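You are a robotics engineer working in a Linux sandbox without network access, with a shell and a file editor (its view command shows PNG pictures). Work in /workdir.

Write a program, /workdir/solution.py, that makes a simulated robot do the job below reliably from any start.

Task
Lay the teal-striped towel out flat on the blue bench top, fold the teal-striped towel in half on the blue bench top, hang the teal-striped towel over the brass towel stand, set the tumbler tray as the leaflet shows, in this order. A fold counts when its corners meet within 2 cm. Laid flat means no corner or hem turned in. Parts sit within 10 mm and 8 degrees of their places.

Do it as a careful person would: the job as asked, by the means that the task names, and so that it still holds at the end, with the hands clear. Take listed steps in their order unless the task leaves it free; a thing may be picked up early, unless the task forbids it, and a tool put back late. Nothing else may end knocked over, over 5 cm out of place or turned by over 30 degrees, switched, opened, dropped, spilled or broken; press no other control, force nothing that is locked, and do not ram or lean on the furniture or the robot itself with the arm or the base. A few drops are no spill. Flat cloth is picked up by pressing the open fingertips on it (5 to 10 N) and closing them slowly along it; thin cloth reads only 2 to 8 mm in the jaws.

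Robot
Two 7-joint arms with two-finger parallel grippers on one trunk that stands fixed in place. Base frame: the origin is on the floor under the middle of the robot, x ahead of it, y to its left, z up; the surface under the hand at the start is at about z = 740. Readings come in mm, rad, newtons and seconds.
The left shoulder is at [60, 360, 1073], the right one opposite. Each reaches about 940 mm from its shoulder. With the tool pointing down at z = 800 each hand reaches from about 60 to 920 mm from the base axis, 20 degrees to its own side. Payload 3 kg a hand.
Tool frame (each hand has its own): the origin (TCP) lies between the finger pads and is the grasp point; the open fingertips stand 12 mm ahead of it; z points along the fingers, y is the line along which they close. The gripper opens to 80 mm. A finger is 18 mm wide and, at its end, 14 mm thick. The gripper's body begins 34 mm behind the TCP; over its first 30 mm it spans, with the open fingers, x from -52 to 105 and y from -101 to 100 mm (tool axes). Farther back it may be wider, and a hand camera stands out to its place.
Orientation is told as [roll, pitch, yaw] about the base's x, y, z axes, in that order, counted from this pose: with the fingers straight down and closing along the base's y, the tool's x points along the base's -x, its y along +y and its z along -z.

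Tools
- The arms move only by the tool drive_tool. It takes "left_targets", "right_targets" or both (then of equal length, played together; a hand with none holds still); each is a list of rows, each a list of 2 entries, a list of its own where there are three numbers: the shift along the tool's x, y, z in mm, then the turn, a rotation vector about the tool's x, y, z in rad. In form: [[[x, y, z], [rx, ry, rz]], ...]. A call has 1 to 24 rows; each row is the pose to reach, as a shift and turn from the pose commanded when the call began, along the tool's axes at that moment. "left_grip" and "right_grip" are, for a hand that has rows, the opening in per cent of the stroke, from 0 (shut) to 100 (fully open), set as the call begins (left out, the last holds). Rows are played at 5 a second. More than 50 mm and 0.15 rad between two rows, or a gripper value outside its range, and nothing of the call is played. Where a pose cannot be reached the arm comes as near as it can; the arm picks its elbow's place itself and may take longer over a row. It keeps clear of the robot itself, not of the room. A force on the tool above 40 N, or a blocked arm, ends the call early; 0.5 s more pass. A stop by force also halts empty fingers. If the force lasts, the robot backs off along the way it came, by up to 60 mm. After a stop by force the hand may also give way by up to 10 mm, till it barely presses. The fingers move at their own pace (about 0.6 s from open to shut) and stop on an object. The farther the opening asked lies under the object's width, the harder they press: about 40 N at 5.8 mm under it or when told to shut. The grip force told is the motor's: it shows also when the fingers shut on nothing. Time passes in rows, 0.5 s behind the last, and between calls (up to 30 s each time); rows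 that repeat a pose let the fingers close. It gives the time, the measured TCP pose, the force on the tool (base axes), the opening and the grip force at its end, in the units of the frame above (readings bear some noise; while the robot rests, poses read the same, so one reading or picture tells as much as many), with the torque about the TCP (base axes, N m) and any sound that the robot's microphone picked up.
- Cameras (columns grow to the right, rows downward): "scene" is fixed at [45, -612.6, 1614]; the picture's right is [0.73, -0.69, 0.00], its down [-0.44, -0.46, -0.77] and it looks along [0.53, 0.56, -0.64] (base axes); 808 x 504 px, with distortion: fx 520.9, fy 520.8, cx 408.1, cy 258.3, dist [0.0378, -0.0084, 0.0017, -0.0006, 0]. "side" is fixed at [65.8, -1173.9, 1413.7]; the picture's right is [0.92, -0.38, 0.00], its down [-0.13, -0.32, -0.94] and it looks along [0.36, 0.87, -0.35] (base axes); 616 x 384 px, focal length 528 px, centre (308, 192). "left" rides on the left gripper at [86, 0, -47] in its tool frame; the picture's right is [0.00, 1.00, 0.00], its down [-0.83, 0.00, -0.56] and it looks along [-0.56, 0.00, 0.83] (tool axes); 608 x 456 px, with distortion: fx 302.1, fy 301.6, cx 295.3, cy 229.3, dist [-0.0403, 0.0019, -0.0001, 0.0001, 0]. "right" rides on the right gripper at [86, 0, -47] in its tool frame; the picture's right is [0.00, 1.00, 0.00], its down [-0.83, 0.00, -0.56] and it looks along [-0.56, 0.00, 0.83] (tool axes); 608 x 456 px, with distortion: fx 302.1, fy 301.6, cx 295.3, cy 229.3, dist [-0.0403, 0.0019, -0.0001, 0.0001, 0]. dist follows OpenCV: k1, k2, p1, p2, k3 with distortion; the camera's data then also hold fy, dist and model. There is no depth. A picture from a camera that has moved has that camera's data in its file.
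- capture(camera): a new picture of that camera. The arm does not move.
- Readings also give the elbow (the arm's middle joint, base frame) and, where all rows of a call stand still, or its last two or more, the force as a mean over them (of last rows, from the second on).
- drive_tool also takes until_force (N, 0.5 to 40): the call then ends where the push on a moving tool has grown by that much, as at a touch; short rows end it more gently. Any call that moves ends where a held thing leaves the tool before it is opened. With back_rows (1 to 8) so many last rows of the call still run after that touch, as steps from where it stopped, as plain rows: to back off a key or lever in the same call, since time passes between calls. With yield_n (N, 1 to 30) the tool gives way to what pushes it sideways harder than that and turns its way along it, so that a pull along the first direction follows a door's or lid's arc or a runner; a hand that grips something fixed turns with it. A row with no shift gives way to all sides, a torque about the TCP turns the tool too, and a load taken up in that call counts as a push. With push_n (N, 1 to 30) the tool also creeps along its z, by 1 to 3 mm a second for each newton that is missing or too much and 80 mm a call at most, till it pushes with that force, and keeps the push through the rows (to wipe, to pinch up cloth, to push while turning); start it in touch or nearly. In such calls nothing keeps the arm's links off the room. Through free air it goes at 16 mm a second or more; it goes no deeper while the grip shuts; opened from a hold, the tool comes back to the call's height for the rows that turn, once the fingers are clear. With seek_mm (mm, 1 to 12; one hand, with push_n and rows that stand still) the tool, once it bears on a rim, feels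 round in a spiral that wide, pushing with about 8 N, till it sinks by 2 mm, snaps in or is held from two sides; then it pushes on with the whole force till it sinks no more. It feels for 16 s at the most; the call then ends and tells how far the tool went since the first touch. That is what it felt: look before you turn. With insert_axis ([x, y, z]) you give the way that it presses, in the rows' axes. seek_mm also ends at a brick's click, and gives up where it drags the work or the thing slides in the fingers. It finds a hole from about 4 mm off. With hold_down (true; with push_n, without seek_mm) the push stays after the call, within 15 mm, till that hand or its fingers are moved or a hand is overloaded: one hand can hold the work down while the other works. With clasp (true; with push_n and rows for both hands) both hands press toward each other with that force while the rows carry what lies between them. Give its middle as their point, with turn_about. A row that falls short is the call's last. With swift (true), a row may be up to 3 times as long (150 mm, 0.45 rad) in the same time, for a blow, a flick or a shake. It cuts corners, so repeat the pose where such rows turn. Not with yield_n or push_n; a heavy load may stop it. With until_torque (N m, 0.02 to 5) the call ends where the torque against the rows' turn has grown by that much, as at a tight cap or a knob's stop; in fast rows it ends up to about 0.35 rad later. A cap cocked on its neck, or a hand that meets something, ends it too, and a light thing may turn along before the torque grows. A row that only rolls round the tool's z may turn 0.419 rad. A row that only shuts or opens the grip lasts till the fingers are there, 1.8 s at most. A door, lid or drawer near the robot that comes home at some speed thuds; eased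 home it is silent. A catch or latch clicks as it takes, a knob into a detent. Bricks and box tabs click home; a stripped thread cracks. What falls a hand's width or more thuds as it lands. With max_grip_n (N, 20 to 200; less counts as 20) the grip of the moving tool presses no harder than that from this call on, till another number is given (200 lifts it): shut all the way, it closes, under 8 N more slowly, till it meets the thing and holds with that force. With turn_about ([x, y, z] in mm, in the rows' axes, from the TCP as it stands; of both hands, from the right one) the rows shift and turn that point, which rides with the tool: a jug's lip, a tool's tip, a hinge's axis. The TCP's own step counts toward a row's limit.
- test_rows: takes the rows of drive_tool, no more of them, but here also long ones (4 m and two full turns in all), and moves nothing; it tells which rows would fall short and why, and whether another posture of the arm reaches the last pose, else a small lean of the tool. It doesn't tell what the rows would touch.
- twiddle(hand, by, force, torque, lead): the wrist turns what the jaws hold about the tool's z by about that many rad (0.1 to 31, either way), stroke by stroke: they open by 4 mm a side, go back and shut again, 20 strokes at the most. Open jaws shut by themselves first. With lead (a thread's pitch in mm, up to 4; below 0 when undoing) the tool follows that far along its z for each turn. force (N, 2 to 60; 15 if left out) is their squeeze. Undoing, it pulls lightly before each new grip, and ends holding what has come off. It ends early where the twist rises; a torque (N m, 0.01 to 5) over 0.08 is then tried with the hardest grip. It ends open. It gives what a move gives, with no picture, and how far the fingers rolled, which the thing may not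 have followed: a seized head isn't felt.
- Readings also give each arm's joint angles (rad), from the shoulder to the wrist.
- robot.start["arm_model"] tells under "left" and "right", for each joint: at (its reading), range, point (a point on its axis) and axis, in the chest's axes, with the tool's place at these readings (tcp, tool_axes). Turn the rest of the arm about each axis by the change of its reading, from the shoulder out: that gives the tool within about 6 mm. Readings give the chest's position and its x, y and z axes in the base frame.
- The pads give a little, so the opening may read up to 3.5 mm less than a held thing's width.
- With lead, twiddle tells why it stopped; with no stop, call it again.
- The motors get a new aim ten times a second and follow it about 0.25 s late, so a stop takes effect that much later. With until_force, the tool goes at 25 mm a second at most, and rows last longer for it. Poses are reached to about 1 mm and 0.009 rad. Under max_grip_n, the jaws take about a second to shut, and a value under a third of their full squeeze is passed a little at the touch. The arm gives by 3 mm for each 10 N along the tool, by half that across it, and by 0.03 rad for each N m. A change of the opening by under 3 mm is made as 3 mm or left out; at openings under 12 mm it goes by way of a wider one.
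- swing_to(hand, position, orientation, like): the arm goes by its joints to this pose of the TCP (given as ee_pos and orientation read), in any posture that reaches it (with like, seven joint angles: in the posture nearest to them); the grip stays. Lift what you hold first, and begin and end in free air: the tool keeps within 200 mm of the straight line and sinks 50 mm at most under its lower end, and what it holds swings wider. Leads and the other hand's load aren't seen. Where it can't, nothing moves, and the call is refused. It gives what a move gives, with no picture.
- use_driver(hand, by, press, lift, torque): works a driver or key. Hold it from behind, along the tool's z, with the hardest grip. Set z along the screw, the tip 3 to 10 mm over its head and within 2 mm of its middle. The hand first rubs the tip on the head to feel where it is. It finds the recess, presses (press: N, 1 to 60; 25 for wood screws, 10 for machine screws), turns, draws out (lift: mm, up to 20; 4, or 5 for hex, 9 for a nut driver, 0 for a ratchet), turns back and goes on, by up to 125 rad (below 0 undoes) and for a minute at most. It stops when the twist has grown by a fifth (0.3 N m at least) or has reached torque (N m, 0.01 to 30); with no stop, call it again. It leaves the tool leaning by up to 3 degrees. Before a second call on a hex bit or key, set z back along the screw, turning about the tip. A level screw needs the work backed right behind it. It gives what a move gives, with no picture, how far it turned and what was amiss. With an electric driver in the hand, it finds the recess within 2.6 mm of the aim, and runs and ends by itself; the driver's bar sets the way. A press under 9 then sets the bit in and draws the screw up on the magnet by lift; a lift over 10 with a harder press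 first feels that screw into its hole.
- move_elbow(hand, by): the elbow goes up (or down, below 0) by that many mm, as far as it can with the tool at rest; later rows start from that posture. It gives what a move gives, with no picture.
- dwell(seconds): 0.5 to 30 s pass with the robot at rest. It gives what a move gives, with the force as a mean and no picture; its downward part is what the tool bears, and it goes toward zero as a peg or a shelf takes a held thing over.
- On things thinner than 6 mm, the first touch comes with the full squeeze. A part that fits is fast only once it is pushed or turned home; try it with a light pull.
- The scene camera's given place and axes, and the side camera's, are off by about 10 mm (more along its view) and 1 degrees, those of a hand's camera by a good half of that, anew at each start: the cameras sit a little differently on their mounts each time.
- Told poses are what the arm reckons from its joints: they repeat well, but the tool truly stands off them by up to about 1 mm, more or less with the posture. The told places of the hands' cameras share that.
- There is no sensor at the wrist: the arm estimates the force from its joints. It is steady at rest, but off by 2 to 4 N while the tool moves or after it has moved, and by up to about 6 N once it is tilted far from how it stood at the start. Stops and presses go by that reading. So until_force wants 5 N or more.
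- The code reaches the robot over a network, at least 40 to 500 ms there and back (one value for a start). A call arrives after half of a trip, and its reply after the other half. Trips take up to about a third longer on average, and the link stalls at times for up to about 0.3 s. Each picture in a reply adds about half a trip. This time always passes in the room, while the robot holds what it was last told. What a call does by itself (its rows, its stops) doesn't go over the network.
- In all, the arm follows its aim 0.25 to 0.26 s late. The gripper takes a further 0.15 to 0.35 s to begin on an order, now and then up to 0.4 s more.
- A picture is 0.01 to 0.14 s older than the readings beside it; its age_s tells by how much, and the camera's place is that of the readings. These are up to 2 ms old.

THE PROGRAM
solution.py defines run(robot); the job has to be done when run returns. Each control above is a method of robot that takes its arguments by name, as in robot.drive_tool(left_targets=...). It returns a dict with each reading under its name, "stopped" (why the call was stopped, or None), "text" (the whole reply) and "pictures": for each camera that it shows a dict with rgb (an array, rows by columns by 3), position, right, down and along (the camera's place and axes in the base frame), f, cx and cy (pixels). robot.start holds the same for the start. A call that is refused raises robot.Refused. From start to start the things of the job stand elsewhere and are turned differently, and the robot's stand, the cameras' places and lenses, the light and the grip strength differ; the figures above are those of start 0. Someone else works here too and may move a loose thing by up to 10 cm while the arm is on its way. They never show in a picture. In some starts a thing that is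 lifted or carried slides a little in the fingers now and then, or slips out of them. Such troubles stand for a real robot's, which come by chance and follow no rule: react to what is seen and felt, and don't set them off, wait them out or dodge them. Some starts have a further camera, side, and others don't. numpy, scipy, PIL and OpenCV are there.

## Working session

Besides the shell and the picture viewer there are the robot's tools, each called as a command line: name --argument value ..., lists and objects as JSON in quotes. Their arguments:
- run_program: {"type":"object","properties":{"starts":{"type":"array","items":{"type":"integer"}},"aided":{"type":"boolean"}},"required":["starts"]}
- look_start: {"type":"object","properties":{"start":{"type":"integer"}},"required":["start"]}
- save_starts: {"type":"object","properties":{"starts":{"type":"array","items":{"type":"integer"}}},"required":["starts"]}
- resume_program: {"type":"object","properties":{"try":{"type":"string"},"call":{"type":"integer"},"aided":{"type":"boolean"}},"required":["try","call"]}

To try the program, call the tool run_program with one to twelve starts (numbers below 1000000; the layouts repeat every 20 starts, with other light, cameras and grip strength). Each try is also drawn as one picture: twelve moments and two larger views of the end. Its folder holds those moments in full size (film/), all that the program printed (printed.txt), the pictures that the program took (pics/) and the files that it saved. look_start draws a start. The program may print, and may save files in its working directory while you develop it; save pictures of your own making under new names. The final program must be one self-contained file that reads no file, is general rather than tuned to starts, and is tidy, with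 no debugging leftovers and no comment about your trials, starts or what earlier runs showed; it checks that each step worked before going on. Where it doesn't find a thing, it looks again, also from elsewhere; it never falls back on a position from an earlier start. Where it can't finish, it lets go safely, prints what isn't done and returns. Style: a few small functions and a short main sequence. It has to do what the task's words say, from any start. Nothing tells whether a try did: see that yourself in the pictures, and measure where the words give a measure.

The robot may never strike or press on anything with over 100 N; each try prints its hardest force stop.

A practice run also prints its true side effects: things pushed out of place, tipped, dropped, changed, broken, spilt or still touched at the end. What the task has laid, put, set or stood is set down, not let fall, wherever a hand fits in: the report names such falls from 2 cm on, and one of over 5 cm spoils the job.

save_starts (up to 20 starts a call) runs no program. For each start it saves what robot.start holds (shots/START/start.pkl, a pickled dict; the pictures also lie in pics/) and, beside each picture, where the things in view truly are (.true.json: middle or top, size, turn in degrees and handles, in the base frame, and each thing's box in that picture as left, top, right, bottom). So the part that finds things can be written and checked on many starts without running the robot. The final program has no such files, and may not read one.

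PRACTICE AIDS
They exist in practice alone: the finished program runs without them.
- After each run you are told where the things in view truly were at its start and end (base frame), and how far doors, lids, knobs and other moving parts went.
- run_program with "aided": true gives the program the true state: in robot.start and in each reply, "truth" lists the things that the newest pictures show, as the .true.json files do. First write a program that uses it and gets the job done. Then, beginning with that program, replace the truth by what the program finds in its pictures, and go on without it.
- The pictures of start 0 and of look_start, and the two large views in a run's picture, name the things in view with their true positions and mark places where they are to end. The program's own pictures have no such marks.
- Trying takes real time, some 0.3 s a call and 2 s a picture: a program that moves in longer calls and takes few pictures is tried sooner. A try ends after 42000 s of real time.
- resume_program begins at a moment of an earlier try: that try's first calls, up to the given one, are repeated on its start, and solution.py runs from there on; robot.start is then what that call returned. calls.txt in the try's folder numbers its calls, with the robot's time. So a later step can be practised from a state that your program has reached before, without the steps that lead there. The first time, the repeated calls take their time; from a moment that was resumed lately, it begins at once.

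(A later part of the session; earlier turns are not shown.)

```bash
cd /workdir && cat src/p4.py
```

```text
# ------------------------------------------------------------ handling cloth

# A place of the towel to pinch: how it looks, the hand's yaw against the place's, the fingers'
# opening before the pinch and how far the hand moves along the place's x while they shut.
Grasp = namedtuple("Grasp", "model place turn opening drag", defaults=(36, 0))


def both(place, along, z, gap, left=(0, 0), right=(0, 0)):
    """Poses of both hands, `gap` apart across a place's x, cameras outward, with (roll, pitch)."""
    spots = put([[along, gap / 2, z], [along, -gap / 2, z]], place)
    return np.array([[*spots[0], *left, place[2] - 90], [*spots[1], *right, place[2] + 90]])


def split(waypoints, names=HANDS):
    return dict(zip(names, np.swapaxes(waypoints, 0, 1)))


def hands(cell, names=HANDS):
    return np.array([cell.pose(hand) for hand in names])


def held(cell):
    """The place midway between the hands, and the gap between them."""
    left, right = hands(cell)[:, :2]
    return np.array([*(left + right) / 2, wrap(bearing(left - right) - 90)]), np.linalg.norm(left - right)


def path_room(cell, waypoints, opening=20):
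    paths = split(between(waypoints, 30))
    return min(cell.clearance(hand, paths[hand], opening, ["tray"]) for hand in HANDS)


def carry(cell, waypoints, step=30, **options):
    """Move both hands, which must still hold the towel afterwards."""
    touched = cell.move(split(waypoints), step=step, **options)
    if min(map(cell.width, HANDS)) < 1:
        raise Setback("the towel slipped out of the fingers")
    return touched


def approach(hand, place, turn=0, pitch=0):
    """The hand's way down to cloth that lies at a place, ending just over it."""
    height = CLOTH + 9 * abs(np.sin(np.radians(pitch)))
    tips = hand_pose(place, height, wrap(place[2] + turn, MID_YAW[hand]), pitch)
    return np.array([backed_off(tips, distance) for distance in (112, 62, 17)])


def press(cell, hand, shifts, opening, **options):
    """Keep the fingertips pressed straight down while they move by these shifts."""
    pose = cell.pose(hand)
    cell.move({hand: [shifted(pose, *shift) for shift in shifts]}, opening,
              push_n=7, insert_axis=(-axes_of(pose)[2]).tolist(), **options)


def relocate(view, grasp, span):
    place, fit = locate([view], grasp.model, grasp.place, span, 24)
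    if fit < 0.5:
        raise Setback("the towel is not where it was seen")
    return grasp._replace(place=place)


def pinch(cell, hand, grasp, pitches=(0, 10, 20, 30)):
    """Pinch the cloth, after a close look at it."""
    for _ in range(4):
        ways = [approach(hand, grasp.place, grasp.turn + twist, pitch) for twist in (0, 20, -20) for pitch in pitches]
        way = cell.go(hand, ways, grasp.opening, "pinch the towel", ["tray"], 12)
        expected, grasp = grasp.place, relocate(cell.look(hand), grasp, 30)
        dx, dy, turn = grasp.place - expected
        if np.hypot(dx, dy) < 12 and abs(turn) < 15:
            cell.move({hand: way[1:] + [dx, dy, 0, 0, 0, turn]})
            press(cell, hand, [(0, 0)], grasp.opening, hold=2)
            press(cell, hand, [grasp.drag * unit(grasp.place[2])], 0, step=6, hold=3, max_grip_n=200)
            if cell.width(hand) > 1.5:
                return cell.pinching.add(hand)
            cell.move({hand: [backed_off(cell.pose(hand), 40)]})
    raise Setback("the fingers did not catch the towel")


def slide(cell, hand, strokes, opening, z=CLOTH, turns=(0, -25, 25, -65, 65, -105, 105)):
    """Press the fingertips on something flat and draw them along the first stroke that has room."""
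    def way(stroke, turn, pitch):
        downs = [shifted(approach(hand, [*spot, MID_YAW[hand]], turn, pitch), dz=z - CLOTH) for spot in stroke]
        return np.array([*downs[0], *(down[-1] for down in downs[1:]), downs[-1][0]])

    ways = [way(stroke, turn, pitch) for stroke in strokes for turn in turns for pitch in (0, 15, 30)]
    way = cell.go(hand, ways, opening, "slide it", ["tray", "mat"], 10)
    cell.move({hand: way[1:3]})
    press(cell, hand, [(0, 0)], opening, hold=4)
    press(cell, hand, (way[3:-1] - way[2])[:, :2], opening, step=12)
    cell.move({hand: way[-1:]})


def release_path(poses, outward):
    """The hands' way as they let go of corners so that these fall outward, and rise."""
    away = shifted(poses, *(22 * outward))
    return [away, away + backed_off(away[0], 60) - away[0]]


def release(cell, poses, outward, names=HANDS):
    away, up = release_path(poses, outward)
    cell.move(split([away], names), 44, step=5)
    cell.pinching.clear()
    cell.move(split([up], names))


def lay_down(cell):
    """After a setback: lay what the hands still hold of the towel on the free part of the bench."""
    names = [hand for hand in HANDS if hand in cell.pinching and cell.width(hand) > 1]
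    if not names:
        return
    poses = hands(cell, names)
    if poses[:, 2].max() > BENCH + 120:
        if len(names) == 1:
            cell.park(HANDS[names == ["left"]])
        cell.towel, side = free_middle(cell), ("left" in names) - ("right" in names)
        lifted = shifted(poses, dz=max(BENCH + 430 - poses[:, 2].min(), 0))
        poses = poses * [1, 1, 0, 0, 0, 1]
        poses = shifted(poses, *(cell.towel - poses[:, :3].mean(0))[:2])
        cell.move(split([lifted, shifted(poses, 90, -100 * side, BENCH + 430)], names), step=30)
        poses = shifted(poses, -50, 130 * side)
    poses[:, 2] = CLOTH + 28
    cell.move(split([poses], names), step=20)
    release(cell, poses, -unit(0), names)


# ------------------------------------------------------------ laying it flat

# The towel's own frame has x across it and y along it. Its corners by their signs:
CORNERS = NEAR_LEFT, NEAR_RIGHT, FAR_LEFT, FAR_RIGHT = (-1, 1), (-1, -1), (1, 1), (1, -1)
HALF_TOWEL = np.array([TOWEL_WIDTH, TOWEL_LENGTH]) / 2
BLUNT = 12                                 # a corner that lacks more of its tip is turned in
# The hands' way as they lay the towel down toward the robot: x in its frame, z and their lean back.
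LAY = [(185, 1030, 20), (145, 1002, 20), (20, 885, 10), (-75, 800, 0), (-103, 772, 0)]


def side_of(corner):
    return -corner[0] * corner[1]


def find_corner(view, make_model, corner, middle, span=240):
    """The best match for one corner of a towel that lies round a spot, if possible with its hem aside."""
    guess = np.array([*(middle[:2] + [0, 100 * corner[1]]), -90 * corner[1] - 12])
    for turn in (32, 80):
        match = locate([view], make_model(side_of(corner)), guess, span, turn)
        if match.score > 0.6:
            break
    return match


def slack(spots):
    """For each corner, by how much and which way it lies too near the others for a flat towel."""
    flat = np.array(CORNERS) * (HALF_TOWEL - INSET)
    spans = spots[:, None] - spots
    lengths = np.linalg.norm(spans, axis=2)
    short = np.maximum(np.linalg.norm(flat[:, None] - flat, axis=2) - lengths, 0)
    pulls = spans * (short / np.maximum(lengths, 1))[..., None]
    return pulls[range(4), short.argmax(1)]


def bluntness(view, place, side):
    """How much is missing from the tip of a corner that ought to be square."""
    ticks = np.arange(-18, 60, 1.5)
    points = put(patch(side, ticks, ticks), place)
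    mask = (shown([view], "cloth", points) > 0.5).reshape(len(ticks), -1)
    parts = cv2.connectedComponents(cv2.morphologyEx(mask.astype(np.uint8), cv2.MORPH_CLOSE, None))[1].ravel()
    cloth = points[parts == np.bincount(parts, mask.ravel()).argmax(), :2]
    u, v = (cloth @ -unit(place[2] + turn + np.arange(-20, 21, 4)) for turn in (0, 90 * side))
    return (u.max(0) + v.max(0) - (u + v).max(0)).min()


def bench_room(cell, places, without=()):
    """How far the flat towel, at each place, keeps from the things on the bench and from its edge."""
    points = cell.obstacles(without)
    offsets = points[None, points[:, 2] < BENCH + 45, :2] - places[:, None, :2]
    local = np.stack([(offsets * unit(places[:, 2] + turn).T[:, None]).sum(-1) for turn in (0, 90)], -1)
    to_edge = put(outline(*HALF_TOWEL, 0, 2), places)[..., 0].min(1) - cell.front
    return np.minimum(box_distance(local, -HALF_TOWEL, HALF_TOWEL).min(1), to_edge)


def lay_path(cell, place, gap=434):
    """The left hand leans away from the rail, the right one from its own shoulder, as far as needed."""
    left, right = both(place, LAY[-1][0], 0, gap)[:, :2]
    left_pitch = np.interp(cell.places["stand"][1] - left[1], [75, 92, 112, 132], [45, 35, 20, 0])
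    right_pitch = np.interp(np.linalg.norm(right - SHOULDER["right"][:2]), [250, 320], [30, 0])
    return [both(place, along, z, gap, (lean, left_pitch), (-lean, right_pitch)) for along, z, lean in LAY]


def plan_flat(cell):
    """The place for the flat towel, between the stand and the other things."""
    def path(place):
        poses = lay_path(cell, place)
        return poses + release_path(poses[-1], -unit(0))
    beside = cell.places["stand"][1] - TOWEL_LENGTH / 2
    places = lattice(cell.front + np.arange(170, 275, 10), beside - np.arange(50, 150, 5), [0])
    cramp = np.linalg.norm(places[:, :2] - [130, 220] - SHOULDER["right"][:2], axis=1)
    merit = (0.5 * np.minimum(bench_room(cell, places), 25) + np.minimum(bench_room(cell, places, ["tray"]), 15)
             + 0.2 * np.minimum(cramp, 290) - 0.05 * places[:, 0] - 0.05 * abs(places[:, 1] - beside + 90))
    return choose(places[np.argsort(-merit)], lambda place: path_room(cell, path(place)),
                  lambda place: cell.reaches(split(path(place))), "lay the towel out", enough=8)


def bare_right_corner(cell, spot):
    """The grasp at the towel's right corner, which is drawn out if pleats lie on it."""
    for tries_left in (2, 1, 0):
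        ways = [[viewpoint(spot, distance, yaw, 24)] for distance in (300, 380) for yaw in (75, 45, 105, 15)]
        cell.go("right", ways, 0, "look at the towel")
        view = cell.look("right")
        place, fit = find_corner(view, tip_model, NEAR_RIGHT, spot[:2] + [0, 140], 160)
        if fit < 0.5:
            raise Setback("the towel's second corner does not show")
        tip = put(patch(-1, [18], [1]), place)[0, :2]
        spot = np.maximum(tip + 45 * unit(place[2] + 90), [cell.front + 12, -np.inf])
        if not tries_left or score([view], [stripe_cue(-1, (20, 28, 36, 44))], place) > 0.25:
            return Grasp(tip_model(-1), place, 0)
        slide(cell, "right", [(tip, spot)], 0, turns=place[2] - MID_YAW["right"] + np.array([-90, -65, 90, 0]))


def take_near_edge(cell, view, middle):
    """Pinch the left corner and draw it aside, out of the right hand's way; pinch the right corner."""
    left, right = (find_corner(view, tip_model, corner, middle) for corner in (NEAR_LEFT, NEAR_RIGHT))
    if left.score < 0.5:
        raise Setback("no corner of the towel shows")
    pinch(cell, "left", Grasp(tip_model(1), left.place, 0))
    y = cell.places["stand"][1] - 145
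    apart = right.score > 0.6 and np.linalg.norm((right.place - left.place)[:2]) > 60
    other = right.place if apart else np.array([cell.front + 100, y - 300])
    x = max(left.place[0], 340, other[0] + np.sqrt(max(250 ** 2 - (y - other[1]) ** 2, 0)))
    cell.move({"left": [backed_off(cell.pose("left"), 40), hand_pose([x, y], BENCH + 90, -90)]}, step=25)
    pinch(cell, "right", bare_right_corner(cell, other))


def spread(cell, place):
    """Lift the towel by the two corners in the hands, stretch it and lay it down at a place."""
    start = hands(cell)
    start[:, 2] = BENCH + 280
    start[:, 0] = np.maximum(start[:, 0], 380)
    carry(cell, [start, both(place, 100, BENCH + 380, 390)])
    taut = carry(cell, [both(place, 100, BENCH + 380, 442)], step=5, until_force=10)
    path = lay_path(cell, place, held(cell)[1] - 10 * taut - 4)
    carry(cell, path[:1], hold=2)
    carry(cell, path[1:], step=20)
    release(cell, path[-1], -unit(0))


def untuck(cell, spots, index, size):
    """Stroke the towel inward beside a corner that is turned under, so that it rolls out, and back."""
    inward = unit(cell.towel[2] + bearing(-np.array(CORNERS[index])))
    tip = spots[index ^ 1] + spots[index ^ 2] - spots[index ^ 3] - INSET * np.sqrt(2) * inward
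    starts = [tip + (1.5 * size + extra) * inward for extra in (38, 60, 90)]
    slide(cell, HANDS[index % 2], [(start, start + (1.5 * size + 15) * inward, start) for start in starts], 0)


def smooth(cell, hand, spot, pull):
    """Draw a corner outward until the ridge behind it is gone."""
    shift = pull * (1 + 6 / np.linalg.norm(pull))
    shift[0] = max(shift[0], cell.front + 15 - spot[0])
    slide(cell, hand, [(spot - inside * unit(bearing(pull)), spot - inside * unit(bearing(pull)) + shift)
                       for inside in (0, 15, 30)], 0)


def slide_clear(cell, place):
    """Draw the flat towel off what it lies on, as far as the stand allows; tells whether it did."""
    shifts = lattice(range(-20, 21, 5), range(0, 81, 5), [0])
    room = bench_room(cell, place + shifts)
    free = bench_room(cell, place + shifts, set(cell.bodies) - {"stand"}) > 6
    best = np.argmax(np.minimum(room, 6) - 0.05 * np.linalg.norm(shifts, axis=1) + 100 * free)
    needed = bench_room(cell, place[None])[0] < min(-4, room[best] - 12)
    if needed:
        spots = put([[0, along, 0] for along in (215, 190, 160)], place)[:, :2]
        slide(cell, "left", [(spot, spot + shifts[best, :2]) for spot in spots], 70)
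    return needed


def flat_step(cell):
    """Tells whether the towel lies flat; if not, does the next thing toward that."""
    view = overview(cell, cell.towel)
    places, fits = map(np.array, zip(*(find_corner(view, corner_model, corner, cell.towel) for corner in CORNERS)))
    spots = places[:, :2]
    pulls = slack(spots)
    short = np.linalg.norm(pulls, axis=1)
    DEBUG(cell, 'flat', np.round(fits, 2).tolist(), short, spots.ravel())
    if fits.min() > 0.45 and short.max() < 90:
        cell.towel = np.array([*spots.mean(0), bearing(np.array(CORNERS)[:, 1] @ spots) - 90])
        blunt = np.array([bluntness(view, place, side_of(corner)) for place, corner in zip(places, CORNERS)])
        DEBUG(cell, 'blunt', blunt)
        worst = blunt.argmax()
        if blunt[worst] > BLUNT:
            return untuck(cell, spots, worst, max(blunt[worst], short[worst]))
        if short.max() < 10:
            return not slide_clear(cell, cell.towel)
        worst = np.argmax(short - 10 * fits - [0, 0, 5, 5])
        return smooth(cell, HANDS[worst % 2], spots[worst], pulls[worst])
    place = plan_flat(cell)
    take_near_edge(cell, view, cell.towel)
    cell.towel = place
    return spread(cell, place)
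```

```bash
cd /workdir && cat src/p5.py src/p7.py
```

```text
# ---------------------------------------------------------------- folding it

HEM_GAP = TOWEL_WIDTH - 2 * INSET
# The hands' way (x from the lower hem, z) as they lay the towel away from the robot and fold it back.
FOLD = [(-45, 1235), (5, 1205), (60, 1168), (275, 980), (215, 930), (115, 860)]
FOLD_END = [(56, 800), (32, 774)]
GIVE_WAY = np.array([0, 0, 45, -30, 0, 0])  # the left hand leans out of the right arm's way


def find_hem(cell):
    """The grasps at the two corners of the flat towel's right hem."""
    guess = put([[0, -160, 0]], cell.towel)[0]
    view = overview(cell, guess, 420)
    near, far = (find_corner(view, corner_model, corner, guess, 200) for corner in (NEAR_RIGHT, FAR_RIGHT))
    if min(near.score, far.score) < 0.45 or abs(np.linalg.norm(near.place[:2] - far.place[:2]) - HEM_GAP) > 30:
        raise Setback("the towel's hem was not found")
    yaw = bearing(far.place - near.place)
    cell.towel = np.array([*(near.place + far.place)[:2] / 2 + (HALF_TOWEL[1] - INSET) * unit(yaw + 90), yaw])
    return Grasp(corner_model(-1), near.place, -90), Grasp(corner_model(1), far.place, 90)


def hem_shift(cell, near, far):
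    """The least slide of the towel that gives both hands room at its hem; None if it needs none."""
    def room(shift):
        left, right = approach("left", near.place + shift, near.turn), approach("right", far.place + shift, far.turn, 10)
        return min(cell.clearance("left", [*left, left[-1] + GIVE_WAY], near.opening, ["tray"]),
                   cell.clearance("right", right, far.opening, ["tray"]))
    back = np.linspace(0, np.clip(near.place[0] - cell.front - 15, 0, 120), 9)
    shifts = lattice(-back, range(0, 221, 20), [0])
    rooms = np.array([room(shift) for shift in shifts])
    best = np.argmax(np.minimum(rooms, 25) - 0.02 * np.linalg.norm(shifts, axis=1))
    return shifts[best, :2] if rooms[0] < min(12, rooms[best] - 5) else None


def turn_path(cell, place):
    """Lift the towel by its hem and turn it until the hem faces the robot."""
    start, end = held(cell)[0], np.array([*put([[FOLD[0][0], 0, 0]], place)[0, :2], place[2]])
    leans = hands(cell)[:, 3:5]
    waypoints = []
    for moved, turned, z in ((0.1, 0, 860), (0.6, 0.25, 1040), (1, 0.6, 1200), (1, 1, FOLD[0][1])):
        middle = start + (end - start) * [moved, moved, turned]
        middle[0] = max(middle[0], 400)
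        waypoints.append(both(middle, 0, z, HEM_GAP - 12, *leans * (1 - turned)))
    return waypoints + fold_path(place)[:1]


def fold_path(place, steps=FOLD):
    return [both(place, along, z, HEM_GAP - 5) for along, z in steps]


def plan_fold(cell):
    """The place for the middle of the lower hem, with room to pinch the crease later."""
    def path(place):
        return fold_path(place, FOLD + [(10, BENCH + 30), (220, BENCH + 20)])
    places = lattice(max(cell.front + 30, 280) + np.arange(0, 81, 20),
                     cell.places["stand"][1] - np.array([295, 275, 315, 335]), [0])
    return choose(places, lambda place: path_room(cell, path(place), 66),
                  lambda place: cell.reaches(split(turn_path(cell, place) + path(place))), "fold the towel")


def hem_corners(views, hem, span):
    """The grasps at the left and right corner of a hem that faces the robot, each from its own view."""
    guesses = put([[INSET, HEM_GAP / 2, hem[2]], [INSET, -HEM_GAP / 2, hem[2]]], hem)
    return [relocate(view, Grasp(corner_model(side), guess, 90 * side), span)
            for view, side, guess in zip(views, (-1, 1), guesses)]


def spots_of(grasps):
    return np.array([grasp.place[:2] for grasp in grasps])


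def hem_place(grasps):
    left, right = spots_of(grasps)
    yaw = bearing(left - right) - 90
    return np.array([*((left + right) / 2 - INSET * unit(yaw)), yaw])


def lay_lower_half(cell):
    """Lay the lower half of the held towel down, anew if its hem is not straight; gives its corners."""
    for _ in range(3):
        hem = plan_fold(cell)
        carry(cell, turn_path(cell, hem), hold=4)
        carry(cell, fold_path(hem), step=20)
        views = [cell.look(hand) for hand in HANDS]
        with suppress(Setback):
            lower = hem_corners(views, hem, 60)
            blunt = [bluntness(view, grasp.place, side) for view, grasp, side in zip(views, lower, (-1, 1))]
            gap = np.linalg.norm(np.subtract(*spots_of(lower)))
            DEBUG(cell, "lower", hem, hem_place(lower), np.array(blunt), gap.round())
            if max(blunt) < BLUNT and abs(gap - HEM_GAP) < 15:
                return lower
    raise Setback("a corner of the hem stays turned in")


def fold_over(cell):
    """Fold the held hem onto the other; take it up again as long as the corners do not meet."""
    for _ in range(3):
        lower = lay_lower_half(cell)
        cell.towel = hem = hem_place(lower)
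        path = fold_path(hem, FOLD_END)
        carry(cell, path, step=15)
        release(cell, path[-1], -unit(hem[2]))
        DEBUG(cell, "released", cell.picture("left") is None, cell.picture("right") is None)
        view = overview(cell, put([[100, 0, 0]], hem)[0], 380)
        upper = hem_corners([view, view], hem, 40)
        DEBUG(cell, "fold error", (spots_of(upper) - spots_of(lower)).ravel(), hem)
        if np.linalg.norm(spots_of(upper) - spots_of(lower), axis=1).max() < 16:
            return True
        for hand, grasp in zip(HANDS, upper):
            pinch(cell, hand, grasp)
    raise Setback("the corners of the fold do not meet")


def fold_step(cell):
    """Tells whether the flat towel has been folded hem to hem; does the next thing toward that."""
    near, far = find_hem(cell)
    shift = hem_shift(cell, near, far)
    if shift is not None:
        spot = put([[0, -110, 0]], cell.towel)[0, :2]
        slide(cell, "left", [(spot, spot + shift)], 70)
        cell.towel = cell.towel + [*shift, 0]
        return False
    pinch(cell, "left", near, (0, 10))
    cell.move({"left": [cell.pose("left") + GIVE_WAY]})
    pinch(cell, "right", far, (10, 0, 20))
    return fold_over(cell)


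# ---------------------------------------------------------------- hanging it

# The cloth's way over the rail: how far on its near side (-y), z, and the share of the left hand's lean.
DRAPE = [(140, 1180, 0), (-25, 1180, 0), (-16, 1018, 0.15), (20, 1006, 0.4), (48, 976, 0.75), (54, 938, 1)]
RIGHT_ROLL = 75


def drape_path(cell, gap, lean):
    """Poses in which the cloth leaves both hands' fingertips along one line. At a far stand
    the hands lean away from the robot, for reach."""
    stand = cell.places["stand"]
    far = ramp(stand[0], 560, 710)
    place = stand - [*(15 * far * unit(stand[2])), 90]
    waypoints = []
    for along, z, share in DRAPE:
        poses = both(place, along, z, gap, (-lean * share, far * (20 - 10 * share)), (RIGHT_ROLL, 0))
        poses[1, 5] -= 20 * far
        waypoints.append(np.array([backed_off(pose, 20) for pose in poses]))
    return waypoints


def hang_path(cell, lean):
    """Lift the towel by its crease, turn it along the rail, drape it and draw back."""
    start, gap = held(cell)
    drape = drape_path(cell, gap - 4, lean)
    lift = both(start, -30, 950, gap - 2)
    end = np.array([*drape[0][:, :2].mean(0), -90])
    turn = [both(start + (end - start) * [1, moved, turned], -20, z, gap - 4, *drape[0][:, 3:5] * turned)
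            for moved, turned, z in ((0.2, 0.3, 1100), (0.5, 0.65, 1170))]
    return [lift] + turn + drape + [np.array([backed_off(pose, 70) for pose in drape[-1]])]


def hangs(cell):
    """Whether the towel covers the rail and none of it lies on the bench beside the stand."""
    stand = cell.places["stand"]
    view = overview(cell, stand, 560)
    on, off = lattice(range(-100, 101, 20), [0], [RAIL + 10]), lattice(range(-120, 121, 20), (-130, -90, 90), [CLOTH])
    DEBUG(cell, "hangs %.2f" % score([view], [("cloth", on, off)], stand))
    return score([view], [("cloth", on, off)], stand) > 0.7


def hang_step(cell):
    """Take the folded towel by its crease, drape it over the rail and tell whether it hangs there."""
    view = overview(cell, put([[100, 0, 0]], cell.towel)[0], 380 + 40 * min(cell.setbacks, 2))
    cell.towel = hem = hem_place(hem_corners([view, view], cell.towel, 120))
    for hand, side in zip(HANDS, (1, -1)):
        place = put([[TOWEL_LENGTH / 2 - CREASE_INSET, side * HEM_GAP / 2, hem[2] + 180]], hem)[0]
        pinch(cell, hand, relocate(view, Grasp(crease_model(side), place, 90 * side, 66, 26), 40))
    paths = [hang_path(cell, lean) for lean in (32, 42, 24)]
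    path = choose(paths, lambda path: np.inf, lambda path: cell.reaches(split(path)), "hang the towel")
    carry(cell, path[:4], hold=3)
    carry(cell, path[4:5], step=20, hold=4)
    carry(cell, path[5:-1], step=20)
    cell.move(split(path[-2:-1]), 40, hold=4)
    cell.pinching.clear()
    cell.move(split(path[-1:]), step=15)
    return hangs(cell)


# -------------------------------------------------------------------- the job

def put_back(cell):
    """After a setback: set down what the right hand still holds, or note where it fell."""
    pose = cell.pose("right")
    cell.note(cell.load, pose[[0, 1, 5]])
    cell.load = None
    if cell.width("right") > 2:
        cell.move({"right": [shifted(pose, dz=BENCH - pose[2])]}, step=5, until_force=6)


def let_go(cell):
    with suppress(Setback):
        put_back(cell) if cell.load else lay_down(cell)
    for hand in HANDS:
        if cell.pose(hand)[2] < HOVER - 40 or hand in cell.pinching:
            with suppress(Setback):
                open_and_rise(cell, min(cell.width(hand) + 22, 80), hand)
    cell.pinching.clear()


def persist(cell, step, *args, tries=10, setbacks=5):
    """Repeat a step until it tells that its work is done."""
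    reason, most = "it kept coming out wrong", cell.setbacks + setbacks
    for _ in range(tries):
        try:
            if step(cell, *args):
                return
        except Setback as setback:
            FAILED(cell, setback)
            reason, cell.setbacks = setback, cell.setbacks + 1
            let_go(cell)
            if cell.setbacks >= most:
                break
    raise Setback(reason)


def towel_steps(cell):
    """If a later step spoils the towel's shape, all three begin anew."""
    persist(cell, flat_step)
    CHECKPOINT(cell, "flat")
    persist(cell, fold_step, setbacks=3)
    CHECKPOINT(cell, "fold")
    persist(cell, hang_step, tries=3)
    CHECKPOINT(cell, "hang")
    return True


def set_tray(cell):
    """A mat in each ring, the green glass on the left one and the brown glass on the right."""
    persist(cell, mat_step, -1, [])
    persist(cell, mat_step, 1, [-1])
    cell.bodies["rack"] = put(rack_shape(()), cell.places["rack"])
    for colour, side in (("green", 1), ("brown", -1), ("green", 1)):
        persist(cell, glass_step, colour, side)


def run(robot):
    cell = Cell(robot)
    to_do = ["lay the towel flat, fold it and hang it", "set the tumbler tray"]
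    try:
        persist(cell, survey)
        CHECKPOINT(cell, "survey")
        persist(cell, towel_steps, tries=3, setbacks=30)
        to_do.pop(0)
        cell.park("left")
        set_tray(cell)
        to_do.pop(0)
        if not hangs(cell):
            to_do.append("hang the towel")
            raise Setback("it has slid off the rail")
        print("The job is done.")
    except Setback as reason:
        let_go(cell)
        print("Not done: %s (%s)." % ("; ".join(to_do), reason))
```

```bash
cd /workdir && cat src/p6.py; cat src/layouts.py; cat lg.sh; ls runs | tail -30
```

```text
# ------------------------------------------------------------ setting the tray

HOVER = BENCH + 180                        # the hand looks at a thing from this height
MAT_REACH, MAT_LEAN = 72, 43               # from the fingers to a held mat's lower edge; its lean
GLASS_GRIP, GLASS_PITCH = 63, 15           # the grip's distance from a glass's mouth; the hand's lean
YAWS = sorted(range(-60, 151, 15), key=lambda yaw: abs(yaw - 30))


def glance(cell, xy, distance, yaw):
    """The right camera's slanted view of a spot, if possible along a yaw."""
    ways = [[viewpoint(xy, distance + extra, other, 25, 10)]
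            for extra in (0, 120) for other in sorted(YAWS, key=lambda other: abs(other - yaw))]
    cell.go("right", ways, 80, "look at the bench", enough=25)
    return cell.look("right")


def find(cell, name, models, span, taken=()):
    """Look for a thing from one side after another, until a look agrees with its noted place or
    with the look before, and note it anew. Gives the number of the model that fits, and the view."""
    spots, earlier = bench_spots(cell), [cell.places[name]] * len(models)
    spots = spots[np.linalg.norm(spots - cell.places[name][:2], axis=1) < span]
    for spot in taken:
        spots = spots[np.linalg.norm(spots - spot, axis=1) > MAT_RADIUS + 10]
    for look, yaw in enumerate(np.roll([30, 105, -45, 75], -cell.setbacks)):
        view = glance(cell, cell.places[name], 180 + span + 30 * look, yaw)
        matches = [search([view], model, spots, range(0, 360, 15))[0] for model in models]
        fits = [fit - np.linalg.norm(place[:2] - other[:2]) / 50 for (place, fit), other in zip(matches, earlier)]
        if max(fits) > 0.48:
            cell.note(name, matches[np.argmax(fits)].place)
            return np.argmax(fits), view
        earlier = [match.place if match.score > 0.5 else other for match, other in zip(matches, earlier)]
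    raise Setback("the %s was not found" % name)


def hover_over(cell, poses, opening, name):
    """Bring the hand over the first of the poses that it can go down to; gives that and the view."""
    ways = [[shifted(pose, dz=HOVER - pose[2]), pose] for pose in poses]
    return cell.go("right", ways, opening, "take the " + name, [name], 10)[-1], cell.look("right")


def pick_up(cell, name, pose, width, rise=50):
    cell.move({"right": [shifted(pose, dz=40)]})
    if cell.move({"right": [pose]}, step=4, until_force=8):
        cell.move({"right": [shifted(cell.pose("right"), dz=1.5)]})
    cell.grip("right", 0, max_grip_n=30)
    if abs(cell.width("right") - width) > 4:
        raise Setback("the fingers missed the " + name)
    cell.load = name
    cell.bodies.pop(name, None)
    cell.move({"right": [shifted(pose, dz=rise)]}, step=20)


def set_down(cell, poses, opening):
    """Carry the load to the first of the poses that has room, and lower it until it touches."""
    name = cell.load
    ways = [[shifted(pose, dz=45), pose] for pose in poses]
    pose = cell.go("right", ways, opening, "set the %s down" % name, ["tray"], 10)[-1]
    cell.move({"right": [shifted(pose, dz=20)]}, step=15)
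    if not cell.move({"right": [shifted(pose, dz=-20)]}, step=4, until_force=5):
        raise Setback("the %s did not touch down" % name)
    cell.note(name, pose[[0, 1, 5]])
    cell.load = None


def open_and_rise(cell, opening, hand="right"):
    cell.grip(hand, opening)
    pose = backed_off(cell.pose(hand), 40)
    cell.move({hand: [pose, shifted(pose, dz=40)]}, step=20)


def ring_spot(cell, side):
    """The middle of the tray's left (1) or right (-1) ring."""
    tray = cell.places["tray"]
    return tray[:2] + side * RING_OFFSET * unit(wrap(tray[2], 90, 180))


def take_racked_mat(cell):
    """Take a mat out of the rack by its faces."""
    height = MAT_CENTRE + MAT_REACH - MAT_RADIUS
    for slot in SLOTS:
        place = np.array([*put([[0, slot, 0]], cell.places["rack"])[0, :2], cell.places["rack"][2]])
        poses = [hand_pose(place, height, wrap(place[2], middle, 180)) for middle in (20, 130)]
        pose, view = hover_over(cell, poses, 24, "rack")
        place, fit = locate([view], rim_model(), pose[[0, 1, 5]], 12, 8)
        if fit > 0.5:
            return pick_up(cell, "mat", hand_pose(place, height, place[2]), 5, HOVER - height)
    find(cell, "rack", [rack_model(SLOTS), rack_model(SLOTS[:1])], 150)
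    raise Setback("the rack has been moved")


def lay_mat(cell, spot):
    """Stand the mat's edge in a ring, leaning, and let it sink flat on the opening fingers."""
    edges = [hand_pose(spot + MAT_RADIUS * unit(yaw + 90 * lean), TRAY_FLOOR + 2, yaw, 0, lean * MAT_LEAN)
             for yaw in YAWS for lean in (1, -1)]
    set_down(cell, [backed_off(edge, MAT_REACH) for edge in edges], 76)
    cell.move({"right": [shifted(cell.pose("right"), dz=1.5)]}, 40, hold=3)
    cell.grip("right", 76)
    cell.move({"right": [backed_off(cell.pose("right"), 24)]}, step=6)
    cell.move({"right": [shifted(cell.pose("right"), dz=60)]})


def move_fallen_mat(cell, spot, taken):
    """Take a mat that lies flat by its rim, and put it in a ring."""
    try:
        find(cell, "mat", [mat_model(BENCH + 6), mat_model(MAT_TOP + 3)], 250, taken)
    except Setback:
        del cell.bodies["mat"]
        raise
    middle = cell.places["mat"][:2]
    try:
        pose, view = hover_over(cell, [hand_pose(middle, BENCH + 11, yaw) for yaw in YAWS], 80, "mat")
    except OutOfReach:
        others = cell.obstacles(["mat"])[:, :2]
        outward = sorted(map(unit, range(0, 360, 20)),
                         key=lambda way: -np.linalg.norm(others - middle - 50 * way, axis=1).min())
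        return slide(cell, "right", [(middle + 24 * way, middle + 84 * way) for way in outward[:6]], 0, BENCH + 8)
    pose[:2] = max((locate([view], mat_model(z), cell.places["mat"], 15) for z in (BENCH + 6, MAT_TOP + 3)),
                   key=lambda match: match.score).place[:2]
    pick_up(cell, "mat", pose, 2 * MAT_RADIUS - 1)
    set_down(cell, [hand_pose(spot, MAT_TOP + 9, yaw) for yaw in YAWS], 80)
    open_and_rise(cell, 80)


def mat_step(cell, side, filled):
    """Tells whether a ring has its mat; if not, does the next thing toward that."""
    view = find(cell, "tray", [tray_model()], 120)[1]
    spot = ring_spot(cell, side)
    place, fit = locate([view], mat_model(MAT_TOP), np.array([*spot, 0]), 24)
    if fit > 0.45:
        cell.bodies.pop("mat", None)
        if np.linalg.norm(spot - place[:2]) < 4.5:
            return True
        slide(cell, "right", [(place[:2], spot)], 0, MAT_TOP + 2)
    elif "mat" in cell.bodies:
        move_fallen_mat(cell, spot, [ring_spot(cell, other) for other in filled])
    else:
        take_racked_mat(cell)
        lay_mat(cell, spot)
    return False


def stand_up(cell, colour):
    """Pick up a glass that lies on its side and stand it mouth down on a free spot."""
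    place = cell.places[colour]
    spot = put([[GLASS_HEIGHT / 2 - GLASS_GRIP, 0, 0]], place)[0]
    poses = [hand_pose(spot, BENCH + glass_radius(GLASS_GRIP), wrap(place[2] + turn, MID_YAW["right"]), pitch)
             for turn, pitch in ((180, 52), (0, -24))]
    pose = hover_over(cell, poses, 80, colour)[0]
    pick_up(cell, colour, pose, 50, 150)
    pitch = pose[4] - np.sign(pose[4]) * 94
    free = lattice(cell.front + np.array([220, 140]), cell.places["tray"][1] + np.array([260, 340, 180]), YAWS[::2])
    set_down(cell, [hand_pose(place, BENCH + GLASS_GRIP, place[2], pitch) for place in free], 80)
    open_and_rise(cell, 80)


def glass_step(cell, colour, side):
    """Tells whether a glass stands on its mat; if not, does the next thing toward that."""
    find(cell, "tray", [tray_model()], 120)
    spot, floors = ring_spot(cell, side), (BENCH, MAT_TOP)
    best = find(cell, colour, [standing_model(colour, z) for z in floors] + [lying_model(colour)], 160)[0]
    if best == 2:
        return stand_up(cell, colour)
    if np.linalg.norm(cell.places[colour][:2] - spot) < 45:
        best = 1
    poses = [hand_pose(cell.places[colour], floors[best] + GLASS_GRIP, yaw, GLASS_PITCH) for yaw in YAWS]
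    pose, view = hover_over(cell, poses, 80, colour)
    place, fit = locate([view], standing_model(colour, floors[best]), pose[[0, 1, 5]], 15, 16)
    if fit < 0.55:
        raise Setback("the %s glass has been moved" % colour)
    if np.linalg.norm(place[:2] - spot) < 6:
        return True
    pick_up(cell, colour, hand_pose(place, pose[2], pose[5], GLASS_PITCH), 50)
    set_down(cell, [hand_pose(spot, MAT_TOP + GLASS_GRIP, yaw, GLASS_PITCH) for yaw in YAWS], 72)
    open_and_rise(cell, 72)
    return False
LAYOUTS={0: {'front': 266, 'leaf': [[657.3, 15.4, -2.0], 217], 'stand': [507.5, 410.8, -1.1], 'tray': [405.7, -219.2, 97.6], 'rack': [556.8, -202.6, -4.2], 'green': [538.5, -311.6, 0.0], 'brown': [702.0, -356.0, 0.0]}, 1: {'front': 364, 'leaf': [[798.6, -119.4, -0.5], 212], 'stand': [609.2, 411.0, -0.4], 'tray': [478.6, -162.1, 84.7], 'rack': [718.3, -201.9, 20.0], 'green': [738.4, -303.4, 0.0], 'brown': [655.6, -332.2, 0.0]}, 2: {'front': 316, 'leaf': [[756.2, -27.0, 1.0], 210], 'stand': [559.2, 359.7, -0.2], 'tray': [424.0, -335.4, 80.0], 'rack': [686.3, -341.6, -0.5], 'green': [564.6, -385.0, 0.0], 'brown': [660.6, -439.6, 0.0]}, 3: {'front': 464, 'leaf': [[926.1, -35.0, -5.5], 215], 'stand': [709.7, 410.3, -0.2], 'tray': [546.8, -312.3, 84.7], 'rack': [828.6, -218.2, -18.3], 'green': [675.3, -286.8, 0.0], 'brown': [716.4, -383.2, 0.0]}, 4: {'front': 314, 'leaf': [[791.8, -42.9, 0.5], 220], 'stand': [559.7, 459.0, 0.3], 'tray': [429.4, -274.8, 83.6], 'rack': [601.0, -227.5, 19.0], 'green': [561.6, -377.0, 0.0], 'brown': [699.0, -377.9, 0.0]}, 5: {'front': 218, 'leaf': [[607.7, -170.1, 5.0], 222], 'stand': [457.0, 260.1, -0.6], 'tray': [321.4, -376.5, 85.3], 'rack': [450.0, -353.2, 29.3], 'green': [350.6, -560.5, 0.0], 'brown': [624.9, -445.4, 0.0]}, 6: {'front':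 214, 'leaf': [[611.0, -103.8, -14.0], 225], 'stand': [457.7, 261.9, -0.6], 'tray': [328.5, -586.2, 68.7], 'rack': [395.6, -346.1, -18.3], 'green': [464.7, -537.3, 0.0], 'brown': [640.8, -543.0, 0.0]}, 7: {'front': 266, 'leaf': [[711.1, -55.2, 10.5], 217], 'stand': [506.9, 359.7, -0.6], 'tray': [391.2, -383.2, 99.1], 'rack': [595.6, -273.5, 19.0], 'green': [521.7, -414.5, 0.0], 'brown': [711.1, -422.6, 0.0]}, 8: {'front': 216, 'leaf': [[633.0, -167.3, -5.5], 221], 'stand': [456.0, 361.1, -1.1], 'tray': [333.7, -438.9, 73.9], 'rack': [527.4, -282.7, -30.3], 'green': [466.2, -458.1, 0.0], 'brown': [600.7, -479.7, 0.0]}, 9: {'front': 216, 'leaf': [[615.2, -30.9, -0.5], 220], 'stand': [463.3, 460.2, 1.7], 'tray': [304.7, -293.5, 83.7], 'rack': [523.9, -101.5, -27.4], 'green': [437.8, -308.0, 0.0], 'brown': [630.9, -360.2, 0.0]}, 10: {'front': 216, 'leaf': [[672.5, -264.6, -6.5], 222], 'stand': [460.6, 261.7, -0.2], 'tray': [309.0, -568.0, 105.3], 'rack': [530.6, -371.5, 6.9], 'green': [522.0, -462.7, 0.0], 'brown': [567.5, -574.7, 0.0]}, 11: {'front': 216, 'leaf': [[650.9, -144.0, 9.0], 221], 'stand': [456.7, 460.8, -1.5], 'tray': [307.0, -230.4, 87.7], 'rack': [485.3, -128.8, 23.0], 'green': [518.2, -254.8, 0.0], 'brown': [500.6, -357.3, 0.0]}, 12: {'front': 316, 'leaf': [[663.2, -85.0, 4.0], 223], 'stand': [558.9, 460.3, -0.5], 'tray': [407.1, -258.2, 84.7], 'rack': [552.2, -162.3, -23.3], 'green': [589.2, -266.6, 0.0], 'brown': [685.4, -383.1, 0.0]}, 13: {'front': 368, 'leaf': [[805.0, -57.7, -11.5], 229], 'stand': [609.3, 410.7, -0.4], 'tray': [468.4, -295.9, 55.3], 'rack': [628.1, -200.0, 0.0], 'green': [650.8, -302.2, 0.0], 'brown': [692.1, -407.1, 0.0]}, 14: {'front': 366, 'leaf': [[784.3, 0.9, 7.0], 217], 'stand': [608.6, 409.6, -0.3], 'tray': [455.0, -319.1, 102.9],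 'rack': [675.7, -244.0, 21.9], 'green': [611.9, -421.0, 0.0], 'brown': [726.1, -402.9, 0.0]}, 15: {'front': 316, 'leaf': [[715.5, -224.3, 0.0], 207], 'stand': [557.3, 360.0, -0.2], 'tray': [423.7, -277.2, 102.0], 'rack': [623.1, -314.1, -8.3], 'green': [563.7, -488.3, 0.0], 'brown': [659.4, -411.0, 0.0]}, 16: {'front': 266, 'leaf': [[705.4, 26.6, -11.0], 224], 'stand': [508.0, 410.7, -0.6], 'tray': [382.0, -366.3, 73.0], 'rack': [594.6, -194.8, -18.8], 'green': [632.1, -310.3, 0.0], 'brown': [585.0, -423.5, 0.0]}, 17: {'front': 316, 'leaf': [[716.3, 39.6, -11.5], 221], 'stand': [560.8, 456.2, 1.2], 'tray': [427.7, -151.7, 69.6], 'rack': [573.2, -201.1, -2.0], 'green': [477.3, -335.2, 0.0], 'brown': [734.6, -372.5, 0.0]}, 18: {'front': 266, 'leaf': [[685.5, -53.9, -18.0], 217], 'stand': [506.8, 411.2, -0.9], 'tray': [386.3, -281.0, 78.5], 'rack': [551.4, -215.4, -12.3], 'green': [519.2, -350.0, 0.0], 'brown': [625.6, -417.0, 0.0]}, 19: {'front': 216, 'leaf': [[657.7, -309.8, -5.5], 218], 'stand': [457.1, 310.5, -0.9], 'tray': [342.1, -442.4, 94.7], 'rack': [483.1, -307.1, -1.5], 'green': [451.1, -444.3, 0.0], 'brown': [586.3, -483.3, 0.0]}}
def layout(cell,s):
    d=LAYOUTS[s]; cell.front=d['front']; cell.shapes['leaflet']=leaflet_shape(d['leaf'][1]); cell.note('leaflet',np.array(d['leaf'][0]))
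    for n in THINGS: cell.note(n,np.array(d[n]))
import re
def why(robot,cell,wps):
    poses=[np.array([cell.pose(h) for h in HANDS])]+list(wps)
    rows={h+'_targets':rows_from(cell.pose(h),np.array(wps)[:,i]) for i,h in enumerate(HANDS)}
    try: t=robot.test_rows(**rows)['text']
    except robot.Refused as e: return 'REF '+str(e)[:80]
    if 'short' not in t: return 'ok'
    return t
def short(t):
    if t=='ok': return t
    m=re.findall(r'(left|right) hand would fall short: row ([\d]+)[^(]*\(row \d+: ([^;]*); short by ([\d.]+) mm and ([\d.]+)',t)
    return '|'.join('%s%s %s %d/%.1f'%(a[0][0],a[1],a[2].replace('the arm would meet the','').replace('at its end','').replace('(1 is at the shoulder)','').replace('joint ','j').strip()[:12],float(a[3]),float(a[4])) for a in m) or t[:200]
#!/bin/bash
# lg.sh run  -> condensed log
cut -c1-${2:-210} /workdir/runs/$1/log.txt | sed 's/cpu 0\.[0-9]//; s/  */ /g; s/; the commanded pose.*\[/ [/; s/(1 is at the shoulder)//' | grep -v '^ File\|^ [a-z_.]*(\|^ r = \|^ return\|\^\^\|~~~\|^ raise\|^$\|as much as was asked'
036_start3
037_start0
038_start0
039_start9
040_start15
041_start0
041_start1
041_start10
041_start11
041_start12
041_start15
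041_start2
041_start4
041_start5
041_start6
041_start8
041_start9
042_start3
043_start0
043_start1
043_start10
043_start11
043_start12
043_start15
043_start2
043_start4
043_start5
043_start6
043_start8
043_start9
```

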